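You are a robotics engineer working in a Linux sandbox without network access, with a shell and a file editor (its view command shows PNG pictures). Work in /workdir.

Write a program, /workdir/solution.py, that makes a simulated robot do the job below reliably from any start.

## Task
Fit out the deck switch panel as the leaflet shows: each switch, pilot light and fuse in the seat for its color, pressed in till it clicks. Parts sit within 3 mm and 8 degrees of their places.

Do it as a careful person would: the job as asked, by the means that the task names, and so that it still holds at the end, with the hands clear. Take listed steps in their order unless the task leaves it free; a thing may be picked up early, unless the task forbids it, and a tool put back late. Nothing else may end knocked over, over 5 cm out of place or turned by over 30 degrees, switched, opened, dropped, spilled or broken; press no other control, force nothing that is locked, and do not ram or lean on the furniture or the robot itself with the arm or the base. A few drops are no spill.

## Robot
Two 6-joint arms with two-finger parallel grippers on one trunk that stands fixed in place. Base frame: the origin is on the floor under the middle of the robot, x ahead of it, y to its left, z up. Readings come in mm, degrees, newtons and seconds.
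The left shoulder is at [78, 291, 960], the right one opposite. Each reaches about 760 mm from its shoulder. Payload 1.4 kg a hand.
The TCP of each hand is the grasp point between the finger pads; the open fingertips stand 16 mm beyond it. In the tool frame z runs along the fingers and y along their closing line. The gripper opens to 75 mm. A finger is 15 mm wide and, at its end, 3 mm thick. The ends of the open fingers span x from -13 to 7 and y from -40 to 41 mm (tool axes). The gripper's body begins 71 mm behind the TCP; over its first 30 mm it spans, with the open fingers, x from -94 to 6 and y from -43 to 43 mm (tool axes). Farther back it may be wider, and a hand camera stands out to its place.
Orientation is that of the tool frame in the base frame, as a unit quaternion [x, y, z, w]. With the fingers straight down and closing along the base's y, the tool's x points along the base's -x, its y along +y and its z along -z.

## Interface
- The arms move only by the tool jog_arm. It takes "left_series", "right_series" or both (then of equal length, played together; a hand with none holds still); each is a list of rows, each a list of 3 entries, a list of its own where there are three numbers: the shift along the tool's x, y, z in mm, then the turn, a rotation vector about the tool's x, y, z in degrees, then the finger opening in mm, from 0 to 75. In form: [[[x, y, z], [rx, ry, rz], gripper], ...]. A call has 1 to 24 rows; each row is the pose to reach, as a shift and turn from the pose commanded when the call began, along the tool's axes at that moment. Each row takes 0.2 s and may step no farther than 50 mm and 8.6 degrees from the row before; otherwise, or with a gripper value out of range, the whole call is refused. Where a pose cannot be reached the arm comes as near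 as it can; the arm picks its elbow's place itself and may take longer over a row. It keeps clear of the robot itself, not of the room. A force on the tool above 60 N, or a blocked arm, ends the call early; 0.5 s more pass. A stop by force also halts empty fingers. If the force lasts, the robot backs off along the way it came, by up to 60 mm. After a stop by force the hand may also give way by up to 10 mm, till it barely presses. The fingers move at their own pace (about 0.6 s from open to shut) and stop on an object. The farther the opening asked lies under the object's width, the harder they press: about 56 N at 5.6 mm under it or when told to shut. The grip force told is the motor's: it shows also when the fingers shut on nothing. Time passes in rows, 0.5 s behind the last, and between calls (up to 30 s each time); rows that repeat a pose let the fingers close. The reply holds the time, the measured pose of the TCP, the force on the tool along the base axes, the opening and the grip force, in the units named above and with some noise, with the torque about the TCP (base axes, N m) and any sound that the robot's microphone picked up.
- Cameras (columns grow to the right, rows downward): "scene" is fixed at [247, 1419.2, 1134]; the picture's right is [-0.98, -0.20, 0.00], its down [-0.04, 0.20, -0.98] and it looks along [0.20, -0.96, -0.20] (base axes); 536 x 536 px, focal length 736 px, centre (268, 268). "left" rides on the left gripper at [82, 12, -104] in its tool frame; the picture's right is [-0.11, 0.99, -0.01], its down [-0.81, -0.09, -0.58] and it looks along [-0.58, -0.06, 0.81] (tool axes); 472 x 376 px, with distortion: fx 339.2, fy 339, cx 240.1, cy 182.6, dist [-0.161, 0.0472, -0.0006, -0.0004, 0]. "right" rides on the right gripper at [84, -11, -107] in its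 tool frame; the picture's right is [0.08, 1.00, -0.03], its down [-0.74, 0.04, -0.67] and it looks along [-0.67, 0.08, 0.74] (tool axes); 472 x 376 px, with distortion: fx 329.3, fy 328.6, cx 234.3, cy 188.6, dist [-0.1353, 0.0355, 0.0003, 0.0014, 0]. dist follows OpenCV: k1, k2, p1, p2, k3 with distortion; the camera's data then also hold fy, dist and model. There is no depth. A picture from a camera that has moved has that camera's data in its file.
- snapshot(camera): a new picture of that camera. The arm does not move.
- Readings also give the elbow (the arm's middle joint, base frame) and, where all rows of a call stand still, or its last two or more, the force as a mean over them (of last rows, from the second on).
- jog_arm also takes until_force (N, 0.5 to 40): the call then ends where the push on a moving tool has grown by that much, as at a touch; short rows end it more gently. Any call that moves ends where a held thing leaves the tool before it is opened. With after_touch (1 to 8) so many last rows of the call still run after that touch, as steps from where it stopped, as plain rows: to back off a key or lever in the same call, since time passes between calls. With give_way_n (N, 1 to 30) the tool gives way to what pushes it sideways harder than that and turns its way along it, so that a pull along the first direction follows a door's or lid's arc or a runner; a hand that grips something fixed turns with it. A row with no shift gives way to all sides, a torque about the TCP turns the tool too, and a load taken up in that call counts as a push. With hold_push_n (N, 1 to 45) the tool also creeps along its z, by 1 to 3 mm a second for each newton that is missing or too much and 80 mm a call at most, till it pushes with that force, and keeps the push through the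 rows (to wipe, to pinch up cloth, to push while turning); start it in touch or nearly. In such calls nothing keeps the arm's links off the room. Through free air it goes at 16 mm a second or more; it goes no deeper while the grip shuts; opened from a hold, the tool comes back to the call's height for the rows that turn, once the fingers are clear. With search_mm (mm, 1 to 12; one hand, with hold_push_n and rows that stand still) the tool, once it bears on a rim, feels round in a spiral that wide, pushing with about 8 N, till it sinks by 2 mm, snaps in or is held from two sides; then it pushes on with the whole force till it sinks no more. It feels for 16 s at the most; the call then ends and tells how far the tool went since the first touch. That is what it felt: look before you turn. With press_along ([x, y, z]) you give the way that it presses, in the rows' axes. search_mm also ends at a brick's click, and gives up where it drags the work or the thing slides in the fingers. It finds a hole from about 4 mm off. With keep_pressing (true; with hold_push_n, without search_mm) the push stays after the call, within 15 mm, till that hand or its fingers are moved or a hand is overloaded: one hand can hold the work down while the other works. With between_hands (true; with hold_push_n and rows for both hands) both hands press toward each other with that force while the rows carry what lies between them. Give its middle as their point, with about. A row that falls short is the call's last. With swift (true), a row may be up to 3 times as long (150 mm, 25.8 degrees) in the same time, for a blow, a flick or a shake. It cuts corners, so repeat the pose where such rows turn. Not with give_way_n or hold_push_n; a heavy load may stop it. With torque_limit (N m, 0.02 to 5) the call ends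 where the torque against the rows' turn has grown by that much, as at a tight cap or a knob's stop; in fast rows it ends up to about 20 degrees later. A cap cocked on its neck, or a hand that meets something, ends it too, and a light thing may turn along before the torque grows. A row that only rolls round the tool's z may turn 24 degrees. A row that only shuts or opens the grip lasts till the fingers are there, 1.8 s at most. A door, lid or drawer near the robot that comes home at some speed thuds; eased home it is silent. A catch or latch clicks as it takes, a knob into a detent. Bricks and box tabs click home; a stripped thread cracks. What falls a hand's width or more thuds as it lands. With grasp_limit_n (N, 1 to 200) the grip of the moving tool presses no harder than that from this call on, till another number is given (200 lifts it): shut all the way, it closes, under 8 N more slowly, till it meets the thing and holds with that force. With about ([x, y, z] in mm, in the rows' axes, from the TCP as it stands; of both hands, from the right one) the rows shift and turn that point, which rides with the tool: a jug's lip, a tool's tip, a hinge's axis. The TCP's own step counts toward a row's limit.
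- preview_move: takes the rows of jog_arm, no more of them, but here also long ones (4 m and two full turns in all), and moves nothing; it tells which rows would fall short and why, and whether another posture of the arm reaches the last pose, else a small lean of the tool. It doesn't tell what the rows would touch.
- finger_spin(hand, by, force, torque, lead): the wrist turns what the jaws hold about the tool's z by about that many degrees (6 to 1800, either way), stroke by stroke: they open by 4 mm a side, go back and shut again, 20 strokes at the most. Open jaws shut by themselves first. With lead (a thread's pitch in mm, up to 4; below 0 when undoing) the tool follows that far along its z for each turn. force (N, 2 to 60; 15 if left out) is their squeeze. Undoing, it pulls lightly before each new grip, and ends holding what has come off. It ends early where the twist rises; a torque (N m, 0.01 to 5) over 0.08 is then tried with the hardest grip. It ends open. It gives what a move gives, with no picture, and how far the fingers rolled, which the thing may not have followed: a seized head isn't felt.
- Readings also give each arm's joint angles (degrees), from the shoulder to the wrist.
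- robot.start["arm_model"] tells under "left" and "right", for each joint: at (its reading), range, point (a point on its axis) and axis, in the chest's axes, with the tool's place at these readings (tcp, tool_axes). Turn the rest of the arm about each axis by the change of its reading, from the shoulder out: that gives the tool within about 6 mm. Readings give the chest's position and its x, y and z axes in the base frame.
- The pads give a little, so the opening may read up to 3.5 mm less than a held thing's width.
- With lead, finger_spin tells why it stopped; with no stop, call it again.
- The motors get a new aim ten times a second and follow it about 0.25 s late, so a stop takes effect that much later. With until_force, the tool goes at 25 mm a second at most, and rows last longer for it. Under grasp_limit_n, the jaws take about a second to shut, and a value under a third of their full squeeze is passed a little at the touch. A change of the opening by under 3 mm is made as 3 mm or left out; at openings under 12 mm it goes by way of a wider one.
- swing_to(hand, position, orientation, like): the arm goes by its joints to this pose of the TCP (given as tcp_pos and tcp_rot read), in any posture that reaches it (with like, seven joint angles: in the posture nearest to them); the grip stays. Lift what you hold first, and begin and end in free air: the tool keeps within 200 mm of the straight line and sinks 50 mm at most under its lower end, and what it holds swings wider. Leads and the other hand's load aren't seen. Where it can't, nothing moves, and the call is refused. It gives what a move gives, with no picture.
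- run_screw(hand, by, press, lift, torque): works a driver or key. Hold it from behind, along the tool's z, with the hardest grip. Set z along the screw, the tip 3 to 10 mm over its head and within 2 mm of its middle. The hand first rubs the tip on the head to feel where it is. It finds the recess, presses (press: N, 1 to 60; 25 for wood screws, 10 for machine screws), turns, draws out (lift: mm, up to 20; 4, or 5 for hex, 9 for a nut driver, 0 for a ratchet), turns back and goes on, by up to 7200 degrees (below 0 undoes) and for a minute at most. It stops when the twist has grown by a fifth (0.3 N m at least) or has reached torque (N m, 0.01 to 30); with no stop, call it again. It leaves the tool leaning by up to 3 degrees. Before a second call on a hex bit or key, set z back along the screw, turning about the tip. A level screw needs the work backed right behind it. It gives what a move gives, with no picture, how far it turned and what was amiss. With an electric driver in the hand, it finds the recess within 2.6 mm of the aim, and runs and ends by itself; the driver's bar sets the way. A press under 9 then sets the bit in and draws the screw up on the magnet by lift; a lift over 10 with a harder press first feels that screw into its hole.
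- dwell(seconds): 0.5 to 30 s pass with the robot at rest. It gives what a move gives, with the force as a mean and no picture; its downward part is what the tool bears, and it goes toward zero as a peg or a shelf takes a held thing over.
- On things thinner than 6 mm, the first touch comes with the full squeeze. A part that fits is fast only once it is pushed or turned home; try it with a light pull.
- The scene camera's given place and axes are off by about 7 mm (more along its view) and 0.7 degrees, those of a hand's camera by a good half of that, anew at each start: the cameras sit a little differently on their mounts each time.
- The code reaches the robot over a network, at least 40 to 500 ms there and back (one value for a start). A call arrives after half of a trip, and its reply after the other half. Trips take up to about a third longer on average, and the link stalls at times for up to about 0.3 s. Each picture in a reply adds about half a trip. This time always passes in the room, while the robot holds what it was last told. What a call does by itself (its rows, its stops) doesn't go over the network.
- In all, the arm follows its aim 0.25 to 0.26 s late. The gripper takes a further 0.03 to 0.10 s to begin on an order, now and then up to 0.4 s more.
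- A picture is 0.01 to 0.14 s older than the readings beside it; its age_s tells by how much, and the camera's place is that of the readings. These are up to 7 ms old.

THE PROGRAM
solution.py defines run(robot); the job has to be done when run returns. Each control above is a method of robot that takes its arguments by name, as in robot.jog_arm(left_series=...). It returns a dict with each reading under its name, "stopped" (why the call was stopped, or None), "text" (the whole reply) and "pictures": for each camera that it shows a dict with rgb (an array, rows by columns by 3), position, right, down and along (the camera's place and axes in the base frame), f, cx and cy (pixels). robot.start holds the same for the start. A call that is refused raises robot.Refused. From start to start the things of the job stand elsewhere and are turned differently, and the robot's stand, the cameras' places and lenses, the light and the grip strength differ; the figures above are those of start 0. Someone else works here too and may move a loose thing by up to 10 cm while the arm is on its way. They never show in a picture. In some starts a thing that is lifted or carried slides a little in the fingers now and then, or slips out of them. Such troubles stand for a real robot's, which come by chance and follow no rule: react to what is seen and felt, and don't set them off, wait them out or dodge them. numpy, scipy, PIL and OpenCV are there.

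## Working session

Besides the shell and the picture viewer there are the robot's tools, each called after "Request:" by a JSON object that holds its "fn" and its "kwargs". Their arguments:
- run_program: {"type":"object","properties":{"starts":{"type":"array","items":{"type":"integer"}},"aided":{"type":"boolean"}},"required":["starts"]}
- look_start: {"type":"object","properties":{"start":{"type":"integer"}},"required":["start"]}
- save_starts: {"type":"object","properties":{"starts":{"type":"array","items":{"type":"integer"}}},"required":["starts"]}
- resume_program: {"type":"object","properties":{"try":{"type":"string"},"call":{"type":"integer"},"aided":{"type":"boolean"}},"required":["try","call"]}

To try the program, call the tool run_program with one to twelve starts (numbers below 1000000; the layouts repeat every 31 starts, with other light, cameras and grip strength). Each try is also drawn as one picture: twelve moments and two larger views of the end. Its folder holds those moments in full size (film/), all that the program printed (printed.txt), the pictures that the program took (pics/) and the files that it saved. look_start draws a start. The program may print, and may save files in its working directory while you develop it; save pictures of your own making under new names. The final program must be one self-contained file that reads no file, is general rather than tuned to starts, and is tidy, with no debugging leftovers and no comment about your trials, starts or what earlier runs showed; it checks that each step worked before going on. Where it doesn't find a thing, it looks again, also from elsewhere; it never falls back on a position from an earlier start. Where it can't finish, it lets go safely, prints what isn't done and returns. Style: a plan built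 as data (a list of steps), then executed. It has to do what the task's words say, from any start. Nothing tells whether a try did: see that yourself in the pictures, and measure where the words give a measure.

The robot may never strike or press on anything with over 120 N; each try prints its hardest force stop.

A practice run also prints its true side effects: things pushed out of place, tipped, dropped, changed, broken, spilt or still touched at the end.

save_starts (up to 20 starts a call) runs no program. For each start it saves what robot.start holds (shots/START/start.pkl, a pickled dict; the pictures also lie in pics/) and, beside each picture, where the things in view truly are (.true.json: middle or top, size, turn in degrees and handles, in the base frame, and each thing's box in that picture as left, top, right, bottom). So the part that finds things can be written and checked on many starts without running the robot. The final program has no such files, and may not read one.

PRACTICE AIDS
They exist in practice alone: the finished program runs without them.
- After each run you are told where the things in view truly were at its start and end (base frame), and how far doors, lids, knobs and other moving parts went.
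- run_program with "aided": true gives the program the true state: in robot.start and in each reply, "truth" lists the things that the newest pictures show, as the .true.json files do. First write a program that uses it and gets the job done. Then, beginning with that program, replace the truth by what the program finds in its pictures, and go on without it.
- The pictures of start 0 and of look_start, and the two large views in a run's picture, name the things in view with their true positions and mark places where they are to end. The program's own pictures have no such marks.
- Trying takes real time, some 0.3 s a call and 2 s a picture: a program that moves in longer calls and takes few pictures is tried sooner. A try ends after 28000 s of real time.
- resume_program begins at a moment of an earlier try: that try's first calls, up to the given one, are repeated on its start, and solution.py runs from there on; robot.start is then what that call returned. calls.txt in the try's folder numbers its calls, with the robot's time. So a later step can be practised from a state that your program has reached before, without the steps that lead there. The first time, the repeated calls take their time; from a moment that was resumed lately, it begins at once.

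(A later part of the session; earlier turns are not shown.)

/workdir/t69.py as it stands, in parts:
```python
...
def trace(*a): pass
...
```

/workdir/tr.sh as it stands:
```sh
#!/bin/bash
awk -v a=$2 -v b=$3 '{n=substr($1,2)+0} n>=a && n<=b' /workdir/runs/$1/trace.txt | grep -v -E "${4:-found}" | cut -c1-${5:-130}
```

```bash
cd /workdir && cat > t93.py <<'E'
import glob,re,sys,numpy as np
rows=[]
for d in sorted(sum((glob.glob('runs/%s*'%p) for p in sys.argv[1:]),[])):
    if d.endswith('037_start150'): continue
    cur=None
    for l in open(d+'/trace.txt'):
        m=re.match(r'#(\d+) (\w+) (fuse|light|switch) (\d) .*\] ([lr]) w\d+ lean(-?\d+)',l)
        if m: cur=dict(run=d[5:8]+'_'+d[14:],i=int(m[1]),kind=m[3],hand=m[5],lean=int(m[6]),st=[],p=None,ev=[]);rows.append(cur)
        if cur is None: continue
        m=re.match(r'#(\d+) +(push|stroke) (\d+) \(.*?\) (\S+) (\S+) (\S+) \|.*(True|False)',l)
        if m:
            o=np.array([float(m[k]) for k in (4,5,6)])
            if m[2]=='push' and m[3]=='3': cur['p']=o;cur['st']=[]
            if m[2]=='stroke' and int(m[3])>=16: cur['st'].append((int(m[3]),o))
            cur['click']=m[7]=='True'
        if '!!' in l and 'WIDE' not in l: cur['ev'].append(l.split('!!')[1].strip()[:22])
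rows=[r for r in rows if r['st']]
for k in ('fuse','light','switch'):
    R=[r for r in rows if r['kind']==k];P=np.array([r['p'] for r in R])
    print(k,len(R),'z',np.percentile(P[:,2],[0,10,50,90,95,100]).round(1),'lat',np.percentile(np.hypot(*P[:,:2].T),[10,50,90,95,100]).round(1))
    for r in R:
        if (r['st'][0][1][2]>2.2 and len(r['st'])>1) or not r['click']: print('  ',r['run'],r['i'],r['hand'],r['lean'],r['p'],[(f,float(o[2])) for f,o in r['st']],r['click'],r['ev'][:2])
E
python t93.py 032 035 036 037 039
```

```text
fuse 220 z [2.5 4.  4.9 5.9 6.2 7.8] lat [0.4 0.8 1.4 1.7 6.2]
   032_124 164 l 32 [0.3 0.2 5.4] [(16, 3.4), (22, -0.0)] True []
   032_124 234 l 32 [-0.7 -0.   5.9] [(16, 4.5), (22, 0.4)] True []
   032_124 307 l 32 [-0.5  0.3  5.5] [(16, 3.6), (22, -0.0)] True []
   032_124 343 r 52 [-0.  -1.7  3.5] [(16, 3.0), (22, -1.1)] True []
   032_124 413 r 36 [-1.   0.2  5.1] [(16, 4.2), (22, 3.9), (28, -0.3)] True []
   032_133 158 l 40 [-1.  -0.7  5. ] [(16, 4.7), (22, 4.4), (28, -0.3)] True []
   032_133 235 l 40 [-1.   0.6  5.8] [(16, 5.1), (22, 4.6), (28, 4.0), (33, -0.4)] True []
   032_133 328 l 40 [-0.4 -0.   5.3] [(16, 4.4), (22, 3.9), (28, 3.3), (33, -0.5)] True []
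   032_133 404 l 40 [-0.4 -0.3  4.8] [(16, 4.0), (22, 4.0), (28, -0.3)] True []
   032_133 448 r 48 [ 0.2 -0.8  4.6] [(16, 4.2), (22, 4.0), (28, 3.4), (33, -0.8)] True []
   032_133 490 r 42 [-0.7 -0.6  5.4] [(16, 4.7), (22, 4.1), (28, 3.6), (33, -0.5)] True []
   032_134 160 l 44 [-0.8  0.   4.4] [(16, 3.9), (22, 3.3), (28, -0.8)] True []
   032_134 240 l 44 [-0.4 -0.3  4.4] [(16, 3.7), (22, 3.6), (28, -0.7)] True []
   032_134 279 r 50 [-1.5  1.6  5. ] [(16, 3.5), (22, 3.2)] True ['jog_arm stopped in row', 'SETBACK stopped in row']
   032_134 326 r 42 [-0.1 -0.4  4.8] [(16, 4.7), (22, 3.6), (28, 3.4)] True ['jog_arm stopped in row', 'SETBACK stopped in row']
   032_134 371 r 36 [-1.  -0.3  5.3] [(16, 4.6), (22, 4.0), (28, 0.1)] True []
   032_134 412 r 30 [-1.2  0.2  5.2] [(16, 4.4), (22, 3.9), (28, 0.2)] True []
   032_135 157 l 34 [-0.5 -0.1  4.6] [(16, 4.1), (22, 3.4), (28, -0.5)] True []
   032_135 235 l 34 [-0.8 -0.4  4.6] [(16, 4.3), (22, 3.7), (28, -0.7)] True []
   032_135 310 l 40 [-1.1  0.2  4.7] [(16, 4.0), (22, 2.5), (28, -0.6)] True []
   032_135 353 r 52 [-0.1 -1.   4.9] [(16, 4.4), (22, 3.0), (28, -0.7)] True []
   032_135 398 r 44 [-1.1 -0.4  5.2] [(16, 3.6), (22, -0.7)] True []
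   032_135 433 r 38 [0.7 0.2 4.9] [(16, 4.3), (22, 0.0)] True []
   032_137 162 l 40 [-0.7 -0.   4.5] [(16, 4.5), (22, 4.0), (28, 3.3), (33, 3.3), (37, -0.8)] True []
   032_137 251 l 40 [-0.6 -1.   4.5] [(16, 3.6), (22, 2.5), (28, -1.1)] True []
   032_137 337 l 40 [-0.6 -0.4  5. ] [(16, 3.8), (22, 3.8), (28, 2.9), (33, -0.8)] True []
   032_137 419 l 40 [-0.1 -0.1  4. ] [(16, 3.8), (22, 3.3), (28, -0.6)] True []
   032_137 468 r 50 [-0.1  0.3  4.9] [(16, 4.8), (22, 2.5), (28, -0.3)] True []
   032_137 507 r 44 [-1.8  0.1  4.3] [(16, 3.6), (22, 4.4), (28, 3.7), (33, -0.9)] True ['RIM']
   032_138 158 l 36 [-0.8 -0.   5.6] [(16, 4.1), (22, 0.5)] True []
   032_138 227 l 36 [-1.   0.   4.7] [(16, 4.5), (22, 4.3), (28, 3.6)] True ['jog_arm stopped in row', 'SETBACK stopped in row']
   032_138 307 l 36 [-0.9 -0.   5.1] [(16, 3.5), (22, 0.2)] True []
   032_138 380 l 36 [-1.3 -0.6  4.1] [(16, 3.0), (22, 2.7), (28, -0.6)] True ['RIM']
   032_138 432 r 42 [-0.6 -0.4  5.5] [(16, 4.5), (22, 3.7), (28, -0.5)] True []
   032_138 473 r 36 [-1.1 -0.5  5.1] [(16, 4.2), (22, 3.5), (28, -0.5)] True []
   032_139 160 l 46 [ 2.1 -1.1  4.8] [(16, 4.1), (22, 3.8), (28, 2.9), (33, -1.0)] True []
   032_139 236 l 46 [-0.1 -1.4  4.8] [(16, 3.7), (22, 2.4), (28, -1.3)] True []
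   032_139 306 r 54 [0.2 0.7 5.4] [(16, 4.4), (22, 3.4), (28, 3.5), (33, -1.4)] True []
   032_139 350 r 46 [-0.2  0.3  4. ] [(16, 3.4), (22, -1.2)] True []
   032_139 386 r 38 [-0.4 -0.1  5. ] [(16, 4.0), (22, 3.5), (28, -1.3)] True []
   032_139 424 r 34 [-0.6  0.1  5. ] [(16, 4.3), (22, 3.8), (28, -0.8)] True []
   032_140 158 l 46 [-0.1 -0.3  4.6] [(16, 4.2), (22, 3.4), (28, 3.4), (33, 2.8), (37, -0.6)] True []
   032_140 238 l 46 [-0.1  0.1  4.3] [(16, 4.2), (22, 3.8), (28, 3.0), (33, -0.8)] True []
   032_140 327 l 46 [0.1 0.1 3.7] [(16, 3.9), (22, 3.2), (28, 3.1), (33, -0.7)] True []
   032_140 377 r 42 [-1.  -0.8  4.7] [(16, 4.3), (22, 4.2), (28, 3.1)] True ['jog_arm stopped in row', 'SETBACK stopped in row']
   032_140 421 r 34 [-0.5 -0.7  5. ] [(16, 3.9), (22, 4.1), (28, 3.3), (33, -1.2)] True []
   032_140 457 r 30 [-0.   0.4  4.6] [(16, 4.0), (22, 3.4), (28, 3.2), (33, 3.0)] True ['jog_arm stopped in row', 'SETBACK stopped in row']
   032_142 159 l 44 [ 6.  -1.7  6.6] [(16, 6.8)] False ['NO ROUTE blue fuse 1 [']
   032_142 645 l 44 [-0.9 -0.1  6.9] [(16, 3.8), (22, 3.1), (28, -0.8)] True []
   032_142 723 l 44 [-0.4  0.4  6.8] [(16, 3.6), (22, 3.3), (28, 2.7), (33, -1.0)] True []
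   032_142 769 r 48 [-0.2 -0.7  5. ] [(16, 4.0), (22, 3.0), (28, -1.4)] True []
   032_142 812 r 40 [-1.1 -1.3  5.2] [(16, 4.9), (22, 4.7), (28, 3.6), (33, -0.7)] True []
   032_142 853 r 36 [-0.7 -0.4  5.3] [(16, 5.2), (22, 4.1), (28, 3.8), (33, -0.3)] True ['NO ROUTE blue fuse 1 [', 'NO ROUTE blue fuse 1 [']
   035_125 166 l 38 [-0.3 -0.4  5. ] [(16, 4.4), (22, 3.9), (28, 3.3), (33, -0.3)] True []
   035_125 251 l 38 [-0.6 -0.   4.6] [(16, 4.6), (22, 4.2), (28, 3.5), (33, -0.5)] True []
   035_125 293 r 48 [ 0.1 -1.5  3.8] [(16, 4.2), (22, 2.8), (28, 2.5), (33, -2.0)] True []
   035_125 334 r 40 [-1.3  0.3  3.9] [(16, 2.9), (22, 2.9), (28, 2.2), (33, -1.6)] True ['RIM']
   035_125 385 r 34 [-0.1 -0.2  4.4] [(16, 3.9), (22, 4.0), (28, 3.3), (33, -0.9)] True []
   035_125 425 r 30 [-0.3  0.   4.7] [(16, 4.2), (22, 3.8), (28, 3.0), (33, 2.7), (37, -1.0)] True []
   035_126 160 l 38 [ 1.  -0.5  4.8] [(16, 4.5), (22, 4.1), (28, 3.2), (33, -0.4)] True []
   035_126 204 l 50 [-0.4 -0.   5.1] [(16, 4.3), (22, 3.7), (28, 3.5), (33, -0.8)] True []
   035_126 280 l 38 [-0.6 -0.7  4.2] [(16, 3.8), (22, 3.8), (28, 3.2), (33, -1.0)] True []
   035_126 357 l 38 [-0.6 -0.4  5.2] [(16, 4.3), (22, 3.4), (28, 3.3), (33, -1.1)] True []
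   035_126 397 r 48 [0.5 0.2 4.4] [(16, 4.5), (22, 3.6), (28, 3.1), (33, -0.9)] True []
   035_126 433 r 42 [-0.4 -0.3  4.7] [(16, 4.3), (22, 3.4), (28, -0.5)] True []
   035_127 160 l 40 [0.2 0.5 4.3] [(16, 4.0), (22, 3.5), (28, 3.3), (33, -0.9)] True []
   035_127 239 l 40 [-0.3  0.2  4.6] [(16, 4.2), (22, 3.9)] True ['jog_arm stopped in row', 'SETBACK stopped in row']
   035_127 321 l 40 [-0.6 -0.   4.7] [(16, 3.6), (22, -0.6)] True []
   035_127 363 r 46 [-0.8 -0.8  5. ] [(16, 4.1), (22, 3.3), (28, -0.6)] True []
   035_127 405 r 38 [-0.2  0.2  4.7] [(16, 4.3), (22, 3.3), (28, -0.8)] True []
   035_127 440 r 32 [-0.7 -0.4  4.8] [(16, 4.8), (22, 3.4), (28, -0.5)] True []
   035_128 156 l 46 [-0.5 -0.6  4.9] [(16, 3.3), (22, -0.6)] True []
   035_128 235 l 46 [0.3 0.5 3.9] [(16, 2.8), (22, -0.9)] True []
   035_128 305 l 46 [ 0.2 -0.6  4. ] [(16, 3.9), (22, 2.8), (28, -0.8)] True []
   035_128 380 r 48 [ 0.2 -0.1  4.7] [(16, 3.3), (22, 0.3)] True []
   035_128 419 r 40 [-1.   0.2  7.8] [(16, 3.8), (22, 2.9), (28, -0.8)] True []
   035_128 456 r 34 [-1.2 -0.8  5.6] [(16, 5.2), (22, 4.1), (28, 3.6), (33, -0.4)] True []
   035_129 159 l 38 [-0.5  0.1  4.6] [(16, 4.8), (22, 4.0), (28, 3.4), (33, 3.3)] True ['jog_arm stopped in row', 'SETBACK stopped in row']
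   035_129 239 l 38 [-0.9 -0.2  5. ] [(16, 4.4), (22, 3.3), (28, -0.3)] True []
   035_129 277 r 52 [ 0.1 -1.1  4.5] [(16, 3.6), (22, 2.8), (28, -1.1)] True []
   035_129 349 r 38 [-1.2  0.4  5.4] [(16, 4.5), (22, -0.3)] True []
   035_129 386 r 32 [-0.2  0.1  6.2] [(16, 3.4), (22, -0.5)] True []
   035_130 157 l 36 [-0.7 -0.9  4.5] [(16, 4.2), (22, 3.6), (28, 3.5), (33, -0.4)] True []
   035_130 229 l 36 [-0.6 -0.3  4.5] [(16, 4.5), (22, 3.9), (28, 3.7), (33, 3.3)] True ['jog_arm stopped in row', 'SETBACK stopped in row']
   035_130 306 l 36 [-1.8  0.8  6.1] [(16, 5.6), (22, 4.7), (28, 4.4), (33, 4.1), (37, 0.1)] True []
   035_130 344 r 50 [-1.6  0.2  5.3] [(16, 4.5), (22, 3.7), (28, 3.2), (33, -0.9)] True []
   035_130 383 r 42 [-1.  -0.6  5.7] [(16, 4.4), (22, 3.6), (28, -0.1)] True []
   035_130 421 r 36 [-1.6  0.6  5.7] [(16, 5.1), (22, 4.3), (28, 3.9)] True ['jog_arm stopped in row', 'SETBACK stopped in row']
   035_132 171 l 34 [-0.5  0.   5. ] [(16, 4.9), (22, 4.4), (28, 3.6)] True ['jog_arm stopped in row', 'SETBACK stopped in row']
   035_132 248 l 40 [-0.9  0.3  5. ] [(16, 5.0), (22, 4.8), (28, 3.9)] True ['jog_arm stopped in row', 'SETBACK stopped in row']
   035_132 324 l 34 [-0.9 -0.1  5.1] [(16, 4.3), (22, 4.0), (28, 3.8), (33, -0.6)] True []
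   035_132 417 l 40 [-0.4  0.3  5.1] [(16, 4.8), (22, 3.9), (28, 0.1)] True []
   035_132 460 r 46 [ 1.  -0.5  4.7] [(16, 3.6), (22, 3.1), (28, 2.2)] True ['jog_arm stopped in row', 'SETBACK stopped in row']
   035_132 501 r 40 [-0.3 -1.1  5.4] [(16, 4.9), (22, 4.3), (28, 3.7), (33, -0.4)] True []
   035_136 160 l 36 [-1.   0.6  5.8] [(16, 3.8), (22, 0.3)] True []
   035_136 311 l 36 [-0.3  0.1  5.7] [(16, 3.1), (22, 0.0)] True []
   035_136 388 l 36 [-0.8  0.1  5.7] [(16, 4.5), (22, 3.9), (28, 0.1)] True []
   035_136 427 r 46 [-0.6 -0.   6. ] [(16, 3.8), (22, -0.3)] True []
   035_136 465 r 40 [-1.3  0.2  6.7] [(16, 4.7), (22, 3.5), (28, 0.1)] True []
   035_144 156 l 42 [-0.3 -0.6  4.6] [(16, 3.9), (22, 3.7), (28, 2.8)] True ['jog_arm stopped in row', 'SETBACK stopped in row']
   035_144 236 l 42 [-1.3 -0.2  3.9] [(16, 3.7), (22, 3.3), (28, 2.2)] True ['RIM', 'jog_arm stopped in row']
   035_144 327 l 42 [-1.5 -0.4  4.8] [(16, 4.1), (22, 3.4), (28, 3.1), (33, -0.6)] True []
   035_144 373 l 48 [-0.9 -0.8  4.4] [(16, 4.1), (22, 2.8), (28, -0.6)] True []
   035_144 411 r 46 [-1.3  1.4  5.4] [(16, 2.8), (22, 0.2)] True []
   035_144 449 r 40 [-1.2 -0.3  5.2] [(16, 4.7), (22, 4.1), (28, 3.9), (33, -0.6)] True []
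   035_145 166 l 42 [-0.6 -0.   4.9] [(16, 4.2), (22, 3.7), (28, -0.8)] True []
   035_145 242 l 42 [-0.4  0.   4.6] [(16, 4.6), (22, 4.1), (28, 3.3), (33, -0.7)] True []
   035_145 327 l 42 [-0.5  0.4  4.3] [(16, 3.4), (22, 3.4), (28, -0.5)] True []
   035_145 368 r 42 [-0.7 -0.3  5.2] [(16, 4.8), (22, 3.9), (28, 4.0), (33, -0.6)] True []
   035_145 407 r 34 [-0.4 -0.2  4.7] [(16, 4.5), (22, 3.8), (28, -0.3)] True []
   035_145 442 r 28 [-0.1  0.2  4.9] [(16, 4.1), (22, 3.3), (28, -0.5)] True []
   035_146 163 l 38 [-1.  -0.4  4.7] [(16, 4.4), (22, 4.1), (28, 3.8), (33, -0.0)] True []
   035_146 239 l 38 [-0.7 -0.3  4.7] [(16, 3.8), (22, 3.5), (28, -0.3)] True []
   035_146 310 l 38 [-0.8  0.2  4.6] [(16, 4.4), (22, 3.9), (28, 3.4), (33, -0.6)] True []
   035_146 352 r 44 [-1.2  0.   4.9] [(16, 4.5), (22, 3.4), (28, -0.4)] True []
   035_146 392 r 36 [-0.5  0.3  5.1] [(16, 4.6), (22, 4.3), (28, 3.2), (33, -0.7)] True []
   035_146 432 r 30 [-0.7  0.5  5.1] [(16, 4.8), (22, 3.9), (28, -0.7)] True []
   037_1001 450 r 48 [-0.8  1.3  4.2] [(16, 3.5), (22, -0.4)] True []
   037_145 163 l 42 [-0.5  0.7  4.9] [(16, 4.1), (22, 3.4), (28, 3.3), (33, -0.8)] True []
   037_145 246 l 42 [-0.2  1.1  4.9] [(16, 4.5), (22, 4.2), (28, 3.7), (33, -0.3)] True []
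   037_145 318 l 42 [-0.9  0.2  4.5] [(16, 4.2), (22, 3.2), (28, -0.9)] True []
   037_145 356 r 42 [-0.6 -0.3  5.2] [(16, 4.5), (22, 4.2), (28, 3.3), (33, -0.7)] True []
   037_145 393 r 34 [-0.   0.1  4.6] [(16, 4.4), (22, 3.4), (28, -0.0)] True []
   037_145 436 r 28 [-0.1  0.4  4.9] [(16, 4.3), (22, 3.7), (28, -0.4)] True []
   037_148 172 l 36 [-0.6 -0.5  5. ] [(16, 4.8), (22, 4.1), (28, 3.2), (33, -0.4)] True []
   037_148 255 l 36 [-0.9 -0.8  5.5] [(16, 4.5), (22, 4.0), (28, 0.0)] True []
   037_148 477 r 42 [-0.5 -1.2  5.8] [(16, 4.0), (22, -0.1)] True []
   037_149 421 r 32 [-0.7 -0.3  5.2] [(16, 4.1), (22, -0.5)] True []
   037_152 173 l 40 [-0.9 -0.3  5.2] [(16, 4.6), (22, 3.8), (28, -0.3)] True []
   037_152 269 l 40 [-0.6 -0.3  4.3] [(16, 4.0), (22, 3.5), (28, -0.3)] True []
   037_152 345 l 40 [-0.9 -0.4  4.7] [(16, 4.2), (22, 3.7), (28, -0.9)] True []
   037_152 390 r 38 [-0.5 -0.7  5.8] [(16, 4.4), (22, 4.3), (28, 3.1), (33, -0.3)] True []
   037_152 433 r 32 [-0.7  0.2  5.9] [(16, 3.7), (22, 3.4), (28, -0.5)] True []
   037_152 471 r 30 [-0.3  0.5  4.9] [(16, 4.6), (22, 3.9), (28, -0.2)] True []
   037_54321 334 l 40 [-0.2 -0.3  5.5] [(16, 3.3), (22, -0.2)] True []
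   037_999999 164 l 38 [-0.1 -0.1  4.9] [(16, 4.2), (22, 3.5), (28, -0.5)] True []
   037_999999 236 l 38 [-0.5 -0.   4.6] [(16, 4.5), (22, 3.8), (28, 3.2), (33, -0.9)] True []
   037_999999 282 r 48 [-1.1  0.7  5.2] [(16, 2.4), (22, -1.1)] True []
   037_999999 334 r 40 [-1.   0.1  4.7] [(16, 4.3), (22, 3.8), (28, -1.0)] True []
   037_999999 373 r 34 [-0.9  0.1  4.4] [(16, 3.5), (22, 2.8), (28, -0.5)] True []
   037_999999 414 r 30 [-0.7 -0.1  5.4] [(16, 3.3), (22, 3.0), (28, -0.6)] True []
   039_181 163 l 42 [-0.5  0.2  4.3] [(16, 4.1), (22, 3.4), (28, 2.7), (33, -0.9)] True []
   039_181 260 l 42 [-1.4  0.6  5.9] [(16, 4.3), (22, 3.7), (28, -0.6)] True []
   039_181 338 l 42 [-0.6 -0.9  5. ] [(16, 4.5), (22, 3.8), (28, 3.4), (33, -0.6)] True []
   039_181 382 r 46 [-0.4 -0.2  6.3] [(16, 2.9), (22, 2.2), (28, 2.0), (33, -1.8)] True []
   039_181 420 r 38 [-1.5  0.4  6. ] [(16, 3.0), (22, -0.7)] True []
   039_181 456 r 32 [-0.5  0.7  4. ] [(16, 3.0), (22, -1.4)] True []
light 213 z [-3.3 -0.1  0.5  1.   1.9  7.4] lat [0.2 0.6 1.4 1.6 5. ]
   032_133 599 r 46 [0.7 0.7 0.1] [(16, -0.7), (22, -0.7), (28, -0.2), (33, -0.2), (37, -0.2)] False ['SETBACK the arm cannot']
   032_134 583 r 40 [2.5 1.7 5. ] [(16, 4.4), (22, 5.4), (28, 4.2), (33, 4.0), (37, 3.7), (41, 3.5), (45, 3.1)] False ["jog_arm None ['right h", "jog_arm None ['right h"]
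   032_135 514 r 50 [0.7 0.7 4.4] [(16, 3.7), (22, 3.3), (28, -3.5), (33, -3.9), (37, -3.2)] False ['RIM', 'SETBACK the arm cannot']
   035_128 659 r 38 [1.6 1.1 7.4] [(16, 6.5), (22, 6.5), (28, 6.7), (33, 6.6), (37, 6.4), (41, 7.0)] False ['jog_arm stopped in row', 'SETBACK stopped in row']
   035_145 697 r 42 [-0.2 -0.5  0.7] [(16, 0.7), (22, 0.3), (28, -0.1), (33, 0.4), (37, -0.2), (41, 0.1)] False ['SETBACK the arm cannot']
   037_54321 628 r 48 [2.3 3.1 2.8] [(16, 2.3), (22, 1.9), (28, 1.5), (33, -2.4)] True []
   037_54321 703 r 36 [3.  1.8 4.4] [(16, 3.9), (22, 3.8), (28, -3.9), (33, -4.3), (37, -4.9), (41, -4.4), (45, -4.5)] False ['jog_arm stopped in row', 'SETBACK stopped in row']
   037_777777 518 r 48 [1.2 0.7 0.2] [(16, 0.2), (22, 0.3), (28, 0.5), (33, -0.2), (37, 0.5)] False ['SETBACK the arm cannot']
   037_777777 803 r 28 [2.5 1.3 4.5] [(16, 4.0), (22, 3.9), (28, 3.9), (33, 4.1), (37, 3.9), (41, 3.6)] False ['jog_arm stopped in row', 'SETBACK stopped in row']
   039_181 535 r 46 [ 0.1  0.5 -0.5] [(16, -0.7), (22, -1.2), (28, -1.3)] False ['SETBACK the arm cannot']
switch 201 z [0.4 0.9 1.3 1.7 1.8 2. ] lat [0.1 0.4 0.7 0.9 1.5]
```

```bash
cd /workdir && sed -n 1,75p src/f_parts.py; ./tr.sh 037_start777777 815 872 'stroke|panel' 130 | cut -c1-110
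```

```text
# ---------------------------------------------------------------------------
# The parts, and finding them in pictures
# ---------------------------------------------------------------------------

@dataclass(eq=False)
class Kind:
    """A kind of part. Its z points out of the seat; its origin is where it bears on the seat."""
    name: str
    bodies: list    # solids and their finishes
    symmetry: int   # the least turn about z, in degrees, that is taken to change nothing
    grips: dict     # for setting it in: the hand's heading in degrees, and the width between the fingers
    tips: float     # how far over the origin the fingertips then stay
    wrap: float     # how far past its axis the middle of the pads then reaches
    waist: float    # the z at which it is taken when it has fallen over
    rise: float     # how far over the panel's face the seat lies
    rests: tuple    # how it may be put down: tilts about x (0) or y (1), in degrees
    falls: tuple    # how else it may land

    def __post_init__(self):
        self.hull = Solid(np.vstack([solid.corners for solid, _ in self.bodies]))
        self.foot, self.top = self.hull.corners[:, 2].min(), self.hull.corners[:, 2].max()
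        self.head = np.array([0.0, 0.0, self.top / 2])


def rocker_half(sign):
    profile = (0, 3.6), (0, 11.1), (15.1, 3.6), (15.1, 14.3)
    return Solid([(sign * x, y, z) for y in (-9.7, 9.7) for x, z in profile])


def blade(sign):
    return Solid(list(itertools.product((-0.6, 0.6), (4.4 * sign, 12.6 * sign), (-13.0, 0))))


FUSE = Kind("fuse", [(block(8.7, 28.8, 0, 21.0), "paint"), (blade(1), "tin"), (blade(-1), "tin")],
            symmetry=180, grips={0: 28.8}, tips=6.0, wrap=0.0, waist=10.5, rise=4.9,
            rests=((1, 90),), falls=((0, 90), (1, 180), (1, 0)))
LIGHT = Kind("light", [(lathed((15, 3.4), (15, 10.4), (13.7, 12.35), (11.1, 13.5)), "paint"),
                       (lathed((16.8, 0), (16.8, 3.4)), "chrome"),
                       (lathed((10, 0), (10, -12.8), (7.8, -14)), "black")],
             symmetry=15, grips={0: 15.0}, tips=3.0, wrap=2.3, waist=4.0, rise=0.0,
             rests=((1, 90),), falls=((1, 74), (1, 50), (1, 25), (1, 180), (1, 0)))
SWITCH = Kind("switch", [(rocker_half(1), "paint"), (rocker_half(-1), "paint"),
                         (block(36.8, 24.8, 0, 3.6), "black"), (block(31.9, 20.1, -18.3, 0), "black")],
              symmetry=180, grips={0: 19.4, 90: 30.2}, tips=4.8, wrap=0.0, waist=1.8, rise=0.0,
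              rests=((1, 0), (0, 82.7), (1, 82.4)), falls=((1, 180),))

# What the leaflet shows: the kinds in the order in which they go in, and their colours from left to right
LEAFLET = {FUSE: ("blue", "red", "orange", "green", "yellow", "yellow"),
           LIGHT: ("green", "yellow", "green", "red", "yellow", "red"),
           SWITCH: ("black", "black", "white", "red", "white", "red")}


@dataclass(eq=False)
class Part:
    """A part, at its pose in the room or, while it is held, in the tool's frame."""
    kind: Kind
    colour: str
    scale: float
    pose: np.ndarray = None
    doubt: np.ndarray = None    # covariance of the pose, about the head
    sunk: bool = False          # its foot is in a hole
    column: int = None          # the seat that it stands in
    presses: int = 0
    home: bool = False          # it has clicked
    hue: float = None
    merit: float = 0.0          # how well it matched its last picture

    @property
    def body(self):
        return self.pose @ sized(self.scale)

    @property
    def head(self):
        return moved(self.body, self.kind.head)

#815    part 0.81 -0.3 0.1 0.5 | 0.2 -0.1 -0.3
#815   at part 3 0.1 -0.5 -0.2 | -0.0 -0.1 -0.1
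#816   shut 0.4 -0.1 0.2 | -0.1 -0.1 0.1 15.6
#819    held 1.44 w 15.6 -1.0 0.6 -1.1 | 0.1 0.0 0.0
#824    held 1.14 w 15.6 -1.6 -0.4 -0.7 | 0.1 -0.0 0.0
#826    held 1.19 w 15.6 -1.9 -0.5 -0.4 | 0.1 -0.0 0.0
#828   hover 0 2 -0.2 -0.5 17.5 | 0.1 -0.1 -0.5
#829    down 2.8 1.7 8.5 | 0.6 -0.9 0.2 [-2.1 -1.   0.4]
#830    push 3 (0.0, 3) 2.5 1.3 4.5 | 0.2 -0.2 0.1 [-2.8 -1.4  4.3] False
#831    push 3 (0.0, 3) 2.5 1.3 4.5 | 0.2 -0.2 0.1 [-1.8 -1.8  4.2] False
#838 !! jog_arm stopped in row 9 (right hand): the arm was blocked; the commanded pose is now the measured one
#840    push 0 (0.0, 0) 3.2 1.5 7.2 | 0.2 -0.4 -0.3 [-3.3 -1.2  0.8] False
#843 !! SETBACK stopped in row 9 (right hand): the arm was blocked; the commanded pose is now the measured one
#843 yellow light 5 [573.5 -30.4 795.9] [ 0.  0. 90.] r w15 lean32 seat5 c6
#847    part 1.79 -0.4 -0.3 -3.2 | 0.0 0.1 -0.0
#849    part 1.82 0.0 0.5 0.3 | -0.0 0.1 -0.0
#851    part 1.69 0.3 -0.6 -0.2 | -0.1 0.1 0.0
#853    part 1.69 0.1 -0.1 0.3 | -0.0 0.1 0.0
#853   at part 1 0.1 0.3 0.3 | 0.1 -0.4 -0.1
#854   shut 1.3 0.6 1.6 | 0.1 -0.3 0.1 13.9
#856    push 3 (0.0, 4) -0.6 -0.2 -0.0 | -0.2 0.2 0.0 [ 0.4 -0.5  4.4] False
#862    push 0 (0.0, 0) -0.3 -0.2 -0.5 | -0.1 -0.1 -0.1 [1.5 0.3 2.5] True
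#865 red light 6 [ 431.3 -246.5  765.2] [-0.  0. 90.] r w15 lean26 seat6 c5
#869    part 1.84 5.8 0.5 -1.4 | 0.0 -0.0 -1.0
#871    part 1.91 0.0 -0.2 0.1 | 0.0 -0.0 0.4
```

```bash
cd /workdir && cat crop.py; ./tr.sh 037_start777777 800 816 'stroke|panel' 130 | cut -c1-110; echo; ./tr.sh 037_start54321 703 775 'stroke|panel' 130 | cut -c1-100; echo; ./tr.sh 035_start128 659 730 'stroke|panel' 130 | cut -c1-100
```

```text
# crop.py cols size scale run:i,i,i run:i,...
exec(open('/workdir/dev.py').read())
cols,size,k=int(sys.argv[1]),int(sys.argv[2]),float(sys.argv[3]);ims=[]
for spec in sys.argv[4:]:
    run,ids=spec.split(':');ids=[int(x) for x in ids.split(',')]
    panel,st,_=pickle.load(open(f'/workdir/runs/{run}/state.pkl','rb'))
    S={a.i:a for a in shots(run)}
    for i in ids:
        a=S[max(j for j in S if j<=i)]
        v=see(a,st[a.hand][0],3,st[a.hand][2])
        c=v.project(moved(inverse(v.pose)@v.tool,[6,0,18]))
        im=draw(v,[],k,(c[0],c[1],size,size)) if size else draw(v,[],k)
        cv2.putText(im,f'{run[9:]} {a.i} {a.hand[0]}',(3,16),0,.6,(0,255,255),2);ims.append(im)
    del S
mont(ims,'/workdir/v/a.png',cols)
#803   glimpse yellow [ 362.9 -387.7  774.8] 1.97 3 [(1.87, 370.0, -392.0, 766.0, 1.0, 17.0, 73.0, True), (1.8
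#803 yellow light 5 [ 370.2 -392.2  766.4] [ 1. 17. 73.] r w15 lean28 seat5 c6
#807    part 1.47 1.9 -1.2 -1.5 | -0.1 0.1 0.1
#809    part 1.14 -0.1 0.1 -0.1 | 0.5 1.5 0.1
#811    part 0.80 -0.1 0.3 0.5 | 0.2 -0.1 -0.5
#815    part 0.81 -0.3 0.1 0.5 | 0.2 -0.1 -0.3
#815   at part 3 0.1 -0.5 -0.2 | -0.0 -0.1 -0.1
#816   shut 0.4 -0.1 0.2 | -0.1 -0.1 0.1 15.6

#703 yellow light 5 [ 451.5 -180.9  752.8] [ 1. 15. 75.] r w15 lean36 seat5 c7
#709    part 1.85 0.2 -0.1 -0.3 | -0.4 0.4 -0.0
#711    part 1.50 0.3 0.8 -0.4 | -0.7 -0.3 -0.2
#713    part 1.41 -0.0 -0.6 0.3 | -0.0 0.2 0.0
#718    part 1.36 0.2 0.0 0.3 | 0.2 -0.2 -0.2
#718   at part 4 -0.8 0.2 -0.5 | -0.0 0.0 0.1
#719   shut 0.3 0.0 0.1 | 0.0 -0.1 0.0 15.0
#722    held 1.30 w 15.0 0.9 0.8 -0.6 | 0.9 -0.8 0.0
#726    held 1.16 w 15.0 1.1 0.7 -0.9 | 1.0 -1.4 -0.0
#728    held 1.13 w 15.0 1.1 0.6 -0.9 | 1.1 -1.4 0.0
#731   hover 0 3 -0.1 -0.1 17.2 | -0.2 0.3 0.2
#732    down 2.8 2.1 9.5 | 0.6 -0.7 -0.2 [ 1.6  1.8 -0.2]
#733    push 3 (0.0, 4) 2.9 1.8 4.4 | 0.1 -0.0 -0.2 [-3.5 -1.9  2.9] False
#734    push 3 (0.0, 4) 3.0 1.8 4.4 | 0.1 0.0 -0.2 [-4.1 -2.4  4.3] False
#742 !! jog_arm stopped in row 9 (right hand): the arm was blocked (hand on something outside); the 
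#744    push 0 (0.0, 0) 0.0 1.5 3.0 | -0.1 0.5 0.0 [-2.2 -0.5 -0.3] False
#747 !! SETBACK stopped in row 9 (right hand): the arm was blocked (hand on something outside); the 
#747 yellow light 5 [570.6  37.6 779.4] [ 0.  0. 90.] l w15 lean32 seat5 c6
#754    part 1.86 0.6 0.8 0.7 | -0.0 0.1 -0.0
#756    part 1.95 -0.6 -1.1 -0.1 | -0.0 0.1 -0.0
#758    part 1.66 0.1 0.4 0.2 | 0.0 0.1 0.0
#762    part 1.71 0.7 0.2 0.4 | 0.1 0.0 0.0
#762   at part 3 -1.2 0.1 -1.0 | 0.2 -0.3 0.2
#763   shut 0.1 -0.1 0.3 | -0.1 -0.1 -0.0 14.2
#765    push 3 (0.0, 4) -1.5 0.4 0.0 | 0.5 0.3 0.1 [ 1.2 -0.4  2.9] False
#767    push 0 (0.0, 0) -0.9 -0.5 0.2 | 0.2 -0.1 -0.1 [-2.2  3.1  4.2] True
#770 red light 6 [ 448.  -254.4  752.1] [ 0. -0. 90.] r w15 lean32 seat6 c6

#659   glimpse green [ 461.1 -278.6  770.8] 1.9 3 [(1.83, 464.0, -279.0, 766.0, -2.0, 19.0, 71.0, Tr
#659 green light 3 [ 464.2 -278.5  766.2] [-2. 19. 71.] r w16 lean38 seat3 c7
#663    part 1.56 -3.8 -0.9 0.0 | 0.1 0.5 0.6
#665    part 1.37 2.8 0.3 -1.1 | -0.2 -0.5 0.7
#667    part 1.41 0.9 0.2 -0.4 | 0.1 -0.5 0.2
#668    part 1.39 -0.0 -0.0 -0.1 | -0.1 -0.1 0.6
#668   at part 0 0.0 -0.2 0.6 | -0.1 0.8 -0.8
#669   shut -0.2 0.0 -0.0 | -0.1 0.1 0.1 14.8
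#672    held 1.23 w 14.8 0.4 -0.1 -0.6 | 0.1 -1.4 -0.0
#677    held 1.17 w 14.8 0.2 0.0 -0.6 | 1.0 -1.2 0.0
#679    held 1.32 w 14.8 0.3 -0.0 -0.7 | 0.9 -1.1 0.0
#688   hover 0 9 -0.5 -0.3 16.1 | -0.1 0.4 -0.2
#689    down 2.3 1.6 9.4 | 0.4 -0.5 0.1 [2.5 1.  0.5]
#690    push 3 (0.0, 4) 1.6 1.1 7.2 | 0.1 -0.1 0.0 [-2.1 -2.2  5.5] False
#691    push 3 (0.0, 4) 1.6 1.1 7.4 | 0.1 -0.1 0.0 [0.4 0.6 6.7] False
#698 !! jog_arm stopped in row 10 (right hand): the arm was blocked; the commanded pose is now the m
#700    push 0 (0.0, 0) 1.2 1.3 8.3 | 0.2 -0.1 0.0 [-3.4 -2.4 -0.7] False
#703 !! SETBACK stopped in row 10 (right hand): the arm was blocked; the commanded pose is now the m
#703 green light 3 [582.5  63.  802.4] [ 0.  0. 90.] l w16 lean28 seat3 c5
#710    part 0.89 -0.0 0.6 0.7 | -0.0 0.0 0.0
#713 !! SETBACK the part is not where it was
#722   glimpse green [642.2  43.6 757. ] 1.4 3 [(0.75, 588.0, 50.0, 797.0, -70.0, 1.0, 20.0, False),
```

```bash
cd /workdir && python crop.py 6 110 2 037_start777777:809,811,815,817,819,826 037_start54321:711,713,718,720,722,728 035_start128:665,667,668,670,672,679; sed -n 75,221p src/f_parts.py
```

```text
    @property
    def fallen(self):
        return self.pose[2, 2] < 0.95

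    def overlaps(self, other):
        return np.linalg.norm(self.head - other.head) < 22

    def resting(self, spot, attitude):
        """Its pose with the head over a spot on a floor, turned as `attitude` is."""
        body = attitude @ sized(self.scale)
        lowest = moved(body, self.kind.hull.corners)[:, 2].min()
        return shift(*(spot - np.r_[moved(body, self.kind.head)[:2], lowest])) @ attitude

    def layers(self, eye):
        """Its bodies in sight with their colours, the farthest from `eye` first."""
        def distance(body):
            heights = body[0].corners[:, 2]
            return abs(eye[2] - np.clip(eye[2], heights.min(), heights.max()))

        return [(solid, self.colour if finish == "paint" else finish)
                for solid, finish in sorted(self.kind.bodies, key=distance, reverse=True)
                if solid.middle[2] > 0 or not self.sunk]

    def outline(self, eye):
        """The edges that show against something of another colour."""
        layers = self.layers(eye)
        from_eye = shift(*-eye)
        edges = [np.zeros((0, 9))]
        for solid, finish in layers:
            if finish == "chrome":
                continue
            rows = solid.outline(eye)
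            for other, other_finish in layers:
                if other is not solid:
                    rays = rows[:, :3] - eye
                    lost = (other.hides(from_eye, 3 * rays, 0.2) if other_finish == finish
                            else other.hides(from_eye, rays, -0.1))
                    rows = rows[~lost]
            edges.append(rows)
        return np.vstack(edges)


def by_merit(parts):
    return sorted(parts, key=lambda part: -part.merit)


def spreads(*deviations):
    """A covariance from deviations in mm along, and in degrees about, the three axes."""
    return np.diag(np.r_[deviations[:3], DEG * np.array(deviations[3:])] ** 2)


def match_patches(view, part, body, reach):
    """How well the part's colours cover the picture's (0 to 1), and at which shift in pixels.

    `body` is its scaled pose in the camera's frame."""
    middle = moved(body, [0, 0, (part.kind.foot + part.kind.top) / 2])
    half = int(27 * part.scale * view.lens[0] / max(middle[2], 40)) + 4
    centre = np.round(view.project(middle))
    patches, whole = {}, 0
    for solid, finish in part.layers(inverse(body)[:3, 3]):
        cover = view.cover(solid, body, centre - half, (2 * half + 1,) * 2)
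        patches = {name: patch * (1 - cover) for name, patch in patches.items()}
        patches[finish] = patches.get(finish, 0) + cover
        whole = whole | cover
    around = cv2.dilate(whole, np.ones((half // 6 * 2 + 1,) * 2)) - patches.pop("chrome", 0) - patches.pop("tin", 0)
    patches.pop("white", None)

    def overlap(image, patch):
        corner = centre - half - reach
        window = cv2.warpAffine(image, np.c_[np.eye(2), -corner], (2 * (half + reach) + 1,) * 2)
        return cv2.matchTemplate(window, np.float32(patch), cv2.TM_CCORR)

    common = either = area = 1e-6
    for finish, patch in patches.items():
        both = overlap(view.mask(finish), patch)
        common, area = common + both, area + patch.sum()
        either = either + overlap(view.clear, patch) + overlap(view.mask(finish), around) - both
    scores = common / np.maximum(either, 0.7 * area + 1)
    row, column = np.unravel_index(scores.argmax(), scores.shape)
    return scores[row, column], np.array([column, row]) - reach


def best_match(view, part, poses, reach):
    """The part at that one of the poses, slid level by up to `reach` mm, where its colours match best."""
    back = inverse(view.pose)
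    bodies = [back @ pose @ sized(part.scale) for pose in poses]
    reach = int(reach * view.lens[0] / max(bodies[0][2, 3], 60)) + 1
    matches = [match_patches(view, part, body, reach) for body in bodies]
    best = int(np.argmax([score for score, _ in matches]))
    start, up = moved(bodies[best], part.kind.head), back[:3, 2]
    ray = view.rays(view.project(start) + matches[best][1])[0]
    body = shift(*(ray * (start @ up) / (ray @ up) - start)) @ bodies[best]
    return replace(part, pose=view.pose @ body @ sized(1 / part.scale), merit=match_patches(view, part, body, 1)[0])


def blobs(view, mask, height):
    """The middles of a mask's part-sized patches on a level, near the camera."""
    cell = 2.5
    xs, ys = (view.pose[axis, 3] + np.arange(-340, 341, cell) for axis in (0, 1))
    plan, seen = level_plan(view, mask, xs, ys, height)
    plan = np.float32(plan * seen)
    plan = cv2.GaussianBlur(plan, (0, 0), 8 / cell) - cv2.GaussianBlur(plan, (0, 0), 24 / cell)
    return [(xs[i], ys[j]) for i, j in np.argwhere((plan > 0.15) & (plan == cv2.dilate(plan, np.ones((7, 7)))))]


def fit_part(view, part, frame=np.eye(4)):
    """The part with its edges fitted to the picture, and the share of them that was found.

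    `frame` is where the frame of its pose lies in the room."""
    root = np.linalg.cholesky(part.doubt)
    into_camera, pivot = inverse(view.pose) @ frame, shift(*part.head)
    about_head = inverse(pivot) @ part.pose

    def place(values):
        return into_camera @ pivot @ motion(root @ values) @ about_head @ sized(part.scale)

    fit = fit_edges(view, place, np.ones(6), [(part.outline, view.light, reach, 0.5) for reach in (4, 2.5, 2)])
    if fit.doubt is None:
        return part, 0.0
    view.fits = getattr(view, "fits", []) + [fit]  # DEV
    pose = pivot @ motion(root @ fit.values) @ about_head
    return replace(part, pose=pose, doubt=root @ fit.doubt @ root.T), fit.share


def fit_merit(view, part, frame=np.eye(4)):
    """The part fitted to the picture, with a merit of up to 1 for its edges and 1 for its colours."""
    seen, share = fit_part(view, part, frame)
    return replace(seen, merit=share + match_patches(view, seen, inverse(view.pose) @ frame @ seen.body, 1)[0])


def paint_seen(view, part):
    """The name and the hue of the colour that the picture shows on the part's painted bodies."""
    body, size = inverse(view.pose) @ part.body, view.gray.shape[::-1]
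    painted = np.zeros(size[::-1], np.uint8)
    for solid, finish in replace(part, colour="paint").layers(inverse(body)[:3, 3]):
        painted[view.cover(solid, body, np.zeros(2), size) > 0] = finish == "paint"
    painted = cv2.erode(painted, np.ones((3, 3))) * view.clear > 0
    if painted.sum() < 20:
        return None, None
    hue, saturation, _ = cv2.cvtColor(np.median(view.rgb[painted], axis=0)[None, None], cv2.COLOR_RGB2HSV)[0, 0]
    if part.kind is SWITCH and saturation < 0.4:
        return "black" if view.mask("black")[painted].mean() > 0.5 else "white", None
    names = [name for name in LEAFLET[part.kind] if name in PAINTS]
    return min(names, key=lambda name: hue_gap(hue, PAINTS[name][0])), (hue + 60) % 360 - 60
```

View /workdir/v/a.png

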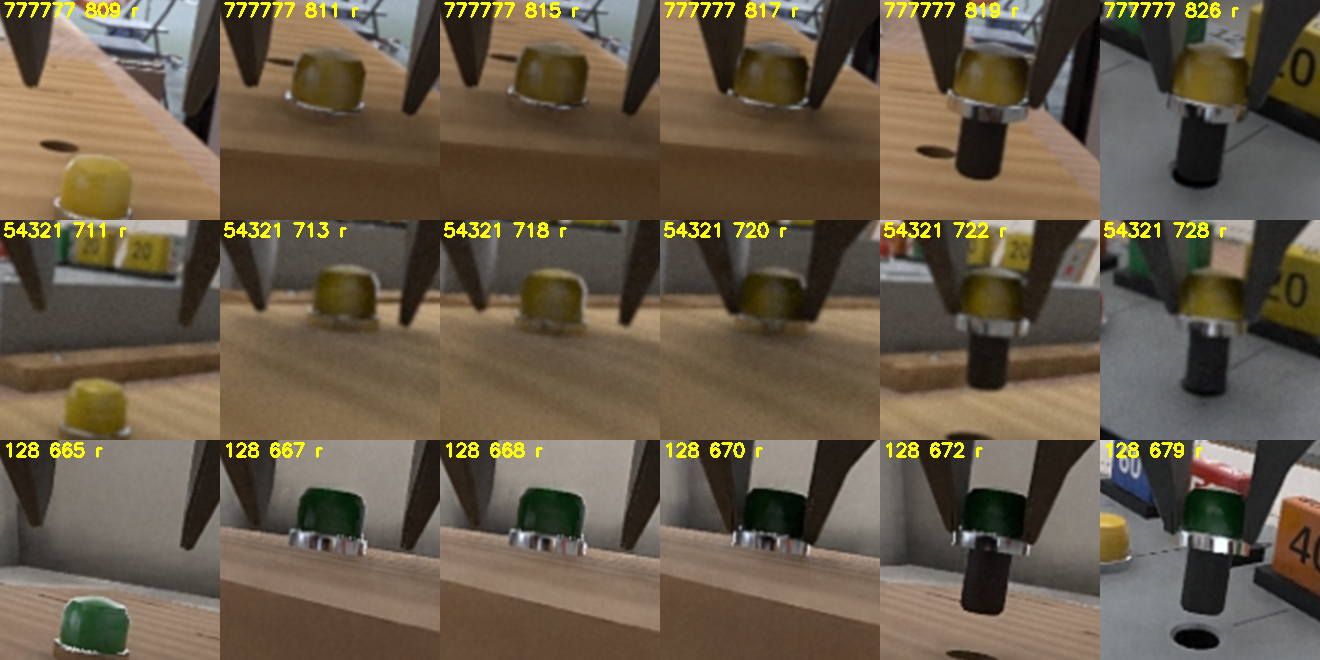

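```bash
cd /workdir && grep -E "glimpse.*True" runs/0[23]*/trace.txt | grep -v 037_start150 | cut -c6-220 | sed 's/trace.txt//' | head -40; cat t62.py | head -30
```

```text
031_start1/:#745   glimpse yellow [ 400.3 -177.1  768.3] 0.85 3 [(1.66, 392.0, -179.0, 782.0, 1.0, 0.0, 89.0, False), (1.63, 392.0, -179.0, 782.0, 5.0, -3.0, 84.0, False), (1.6, 392.0, -179.0, 783.0, 3.0, -
031_start1/:#782   glimpse yellow [ 394.2 -177.5  768.3] 0.79 3 [(1.68, 386.0, -180.0, 782.0, 1.0, 6.0, 84.0, False), (1.67, 387.0, -180.0, 782.0, 7.0, -0.0, 83.0, False), (1.66, 386.0, -181.0, 782.0, 6.0, 
031_start1/:#825   glimpse yellow [ 390.3 -181.6  768.3] 0.82 3 [(1.58, 382.0, -184.0, 782.0, 4.0, 5.0, 83.0, False), (1.58, 382.0, -185.0, 782.0, 5.0, 4.0, 84.0, False), (1.54, 382.0, -184.0, 782.0, 6.0, -
031_start4/:#251   glimpse red [ 582.4 -344.3  770.5] 0.95 3 [(1.76, 583.0, -344.0, 771.0, 2.0, -0.0, 88.0, True), (1.76, 583.0, -345.0, 771.0, 2.0, 0.0, 88.0, True), (1.76, 583.0, -345.0, 771.0, -2.0, -0.0
031_start4/:#971   glimpse yellow [ 489.1 -217.2  766.5] 0.8 3 [(1.56, 490.0, -217.0, 768.0, -1.0, 0.0, 89.0, True), (1.56, 488.0, -218.0, 771.0, 1.0, -0.0, 89.0, True), (1.54, 488.0, -217.0, 771.0, 2.0, -0
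031_start4/:#1192   glimpse yellow [ 488.5 -216.9  766.5] 0.77 3 [(1.72, 489.0, -217.0, 771.0, -53.0, 1.0, 37.0, False), (1.61, 489.0, -218.0, 771.0, 2.0, -1.0, 87.0, True), (1.59, 489.0, -217.0, 771.0, 2.0
031_start4/:#1478   glimpse green [ 462.  -279.8  766.5] 0.81 3 [(1.8, 463.0, -279.0, 766.0, 4.0, 2.0, 85.0, True), (1.76, 463.0, -279.0, 766.0, 4.0, 5.0, 84.0, True), (1.73, 463.0, -279.0, 766.0, 3.0, 1.0,
031_start5/:#237   glimpse red [ 628.6 -294.8  750.6] 0.83 3 [(1.21, 608.0, -295.0, 768.0, -3.0, -2.0, -87.0, False), (1.19, 608.0, -293.0, 768.0, 4.0, 0.0, 86.0, True), (1.18, 609.0, -295.0, 768.0, -1.0, -
032_start134/:#583   glimpse yellow [ 326.8 -345.6  760.6] 0.91 3 [(1.87, 329.0, -346.0, 757.0, 1.0, 18.0, 72.0, True), (1.86, 329.0, -346.0, 756.0, -1.0, 21.0, 69.0, True)]
032_start143/:#814   glimpse black [527.8 118.2 797.7] 0.44 3 [(1.09, 539.0, 111.0, 784.0, 0.0, 0.0, 90.0, True), (1.05, 539.0, 111.0, 785.0, 0.0, -1.0, 89.0, True)]
032_start143/:#1212   glimpse black [534.1 109.9 753.1] 0.61 3 [(1.05, 539.0, 111.0, 786.0, 2.0, 1.0, 88.0, True), (1.0, 540.0, 114.0, 783.0, 0.0, -1.0, 89.0, True)]
032_start143/:#1228   glimpse black [535.7 177.8 747.1] 0.72 3 [(0.78, 533.0, 123.0, 786.0, 7.0, 3.0, 82.0, True), (0.75, 536.0, 130.0, 783.0, 0.0, 4.0, 86.0, True)]
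032_start143/:#1612   glimpse black [504.7 -26.3 791.8] 0.46 3 [(1.03, 530.0, -29.0, 786.0, -1.0, 0.0, 89.0, True), (0.89, 529.0, -28.0, 786.0, 3.0, 4.0, 85.0, True)]
032_start143/:#1819   glimpse black [526.6 -96.7 753.1] 0.67 3 [(1.04, 527.0, -72.0, 786.0, -3.0, 2.0, 87.0, True), (1.03, 527.0, -74.0, 788.0, 2.0, -1.0, 87.0, True)]
035_start128/:#659   glimpse green [ 461.1 -278.6  770.8] 1.9 3 [(1.83, 464.0, -279.0, 766.0, -2.0, 19.0, 71.0, True), (1.83, 464.0, -279.0, 766.0, 2.0, 17.0, 73.0, True)]
035_start128/:#737   glimpse green [591.7  62.6 798.9] 1.95 3 [(1.59, 587.0, 66.0, 803.0, 1.0, 24.0, 66.0, True), (1.56, 587.0, 66.0, 803.0, -5.0, 21.0, 68.0, True)]
037_start1001/:#158   glimpse blue [ 578.7 -252.9  757.9] 1.85 3 [(1.83, 579.0, -253.0, 758.0, 2.0, -0.0, 88.0, True), (1.83, 579.0, -253.0, 758.0, -2.0, 0.0, 88.0, True)]
037_start54321/:#231   glimpse red [ 523.1 -328.3  757.3] 1.87 3 [(1.79, 525.0, -328.0, 756.0, -2.0, 0.0, 88.0, True), (1.79, 525.0, -328.0, 755.0, 2.0, -0.0, 88.0, True)]
037_start54321/:#589   glimpse yellow [ 449.3 -184.1  757.5] 1.95 3 [(1.86, 451.0, -181.0, 753.0, 1.0, 15.0, 75.0, True), (1.86, 451.0, -181.0, 753.0, 3.0, 15.0, 74.0, True)]
037_start777777/:#803   glimpse yellow [ 362.9 -387.7  774.8] 1.97 3 [(1.87, 370.0, -392.0, 766.0, 1.0, 17.0, 73.0, True), (1.86, 370.0, -392.0, 766.0, -3.0, 3.0, 86.0, True)]
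exec(open('/workdir/dev.py').read())
np.set_printoptions(precision=0)
run=sys.argv[1];h=sys.argv[2]
for i,hh,n,c,q,T,r in cmdtrace(run):
    if hh==h and i in eval(sys.argv[3]): print(i,n,T[:3,3],'cmd',c/DEG,'q',q/DEG,np.array(r[h+'_contact_force']),r[h+'_gripper_width'],'STOP' if r['stopped'] else '', 'snap' if 'snap' in r['text'] else '')
```

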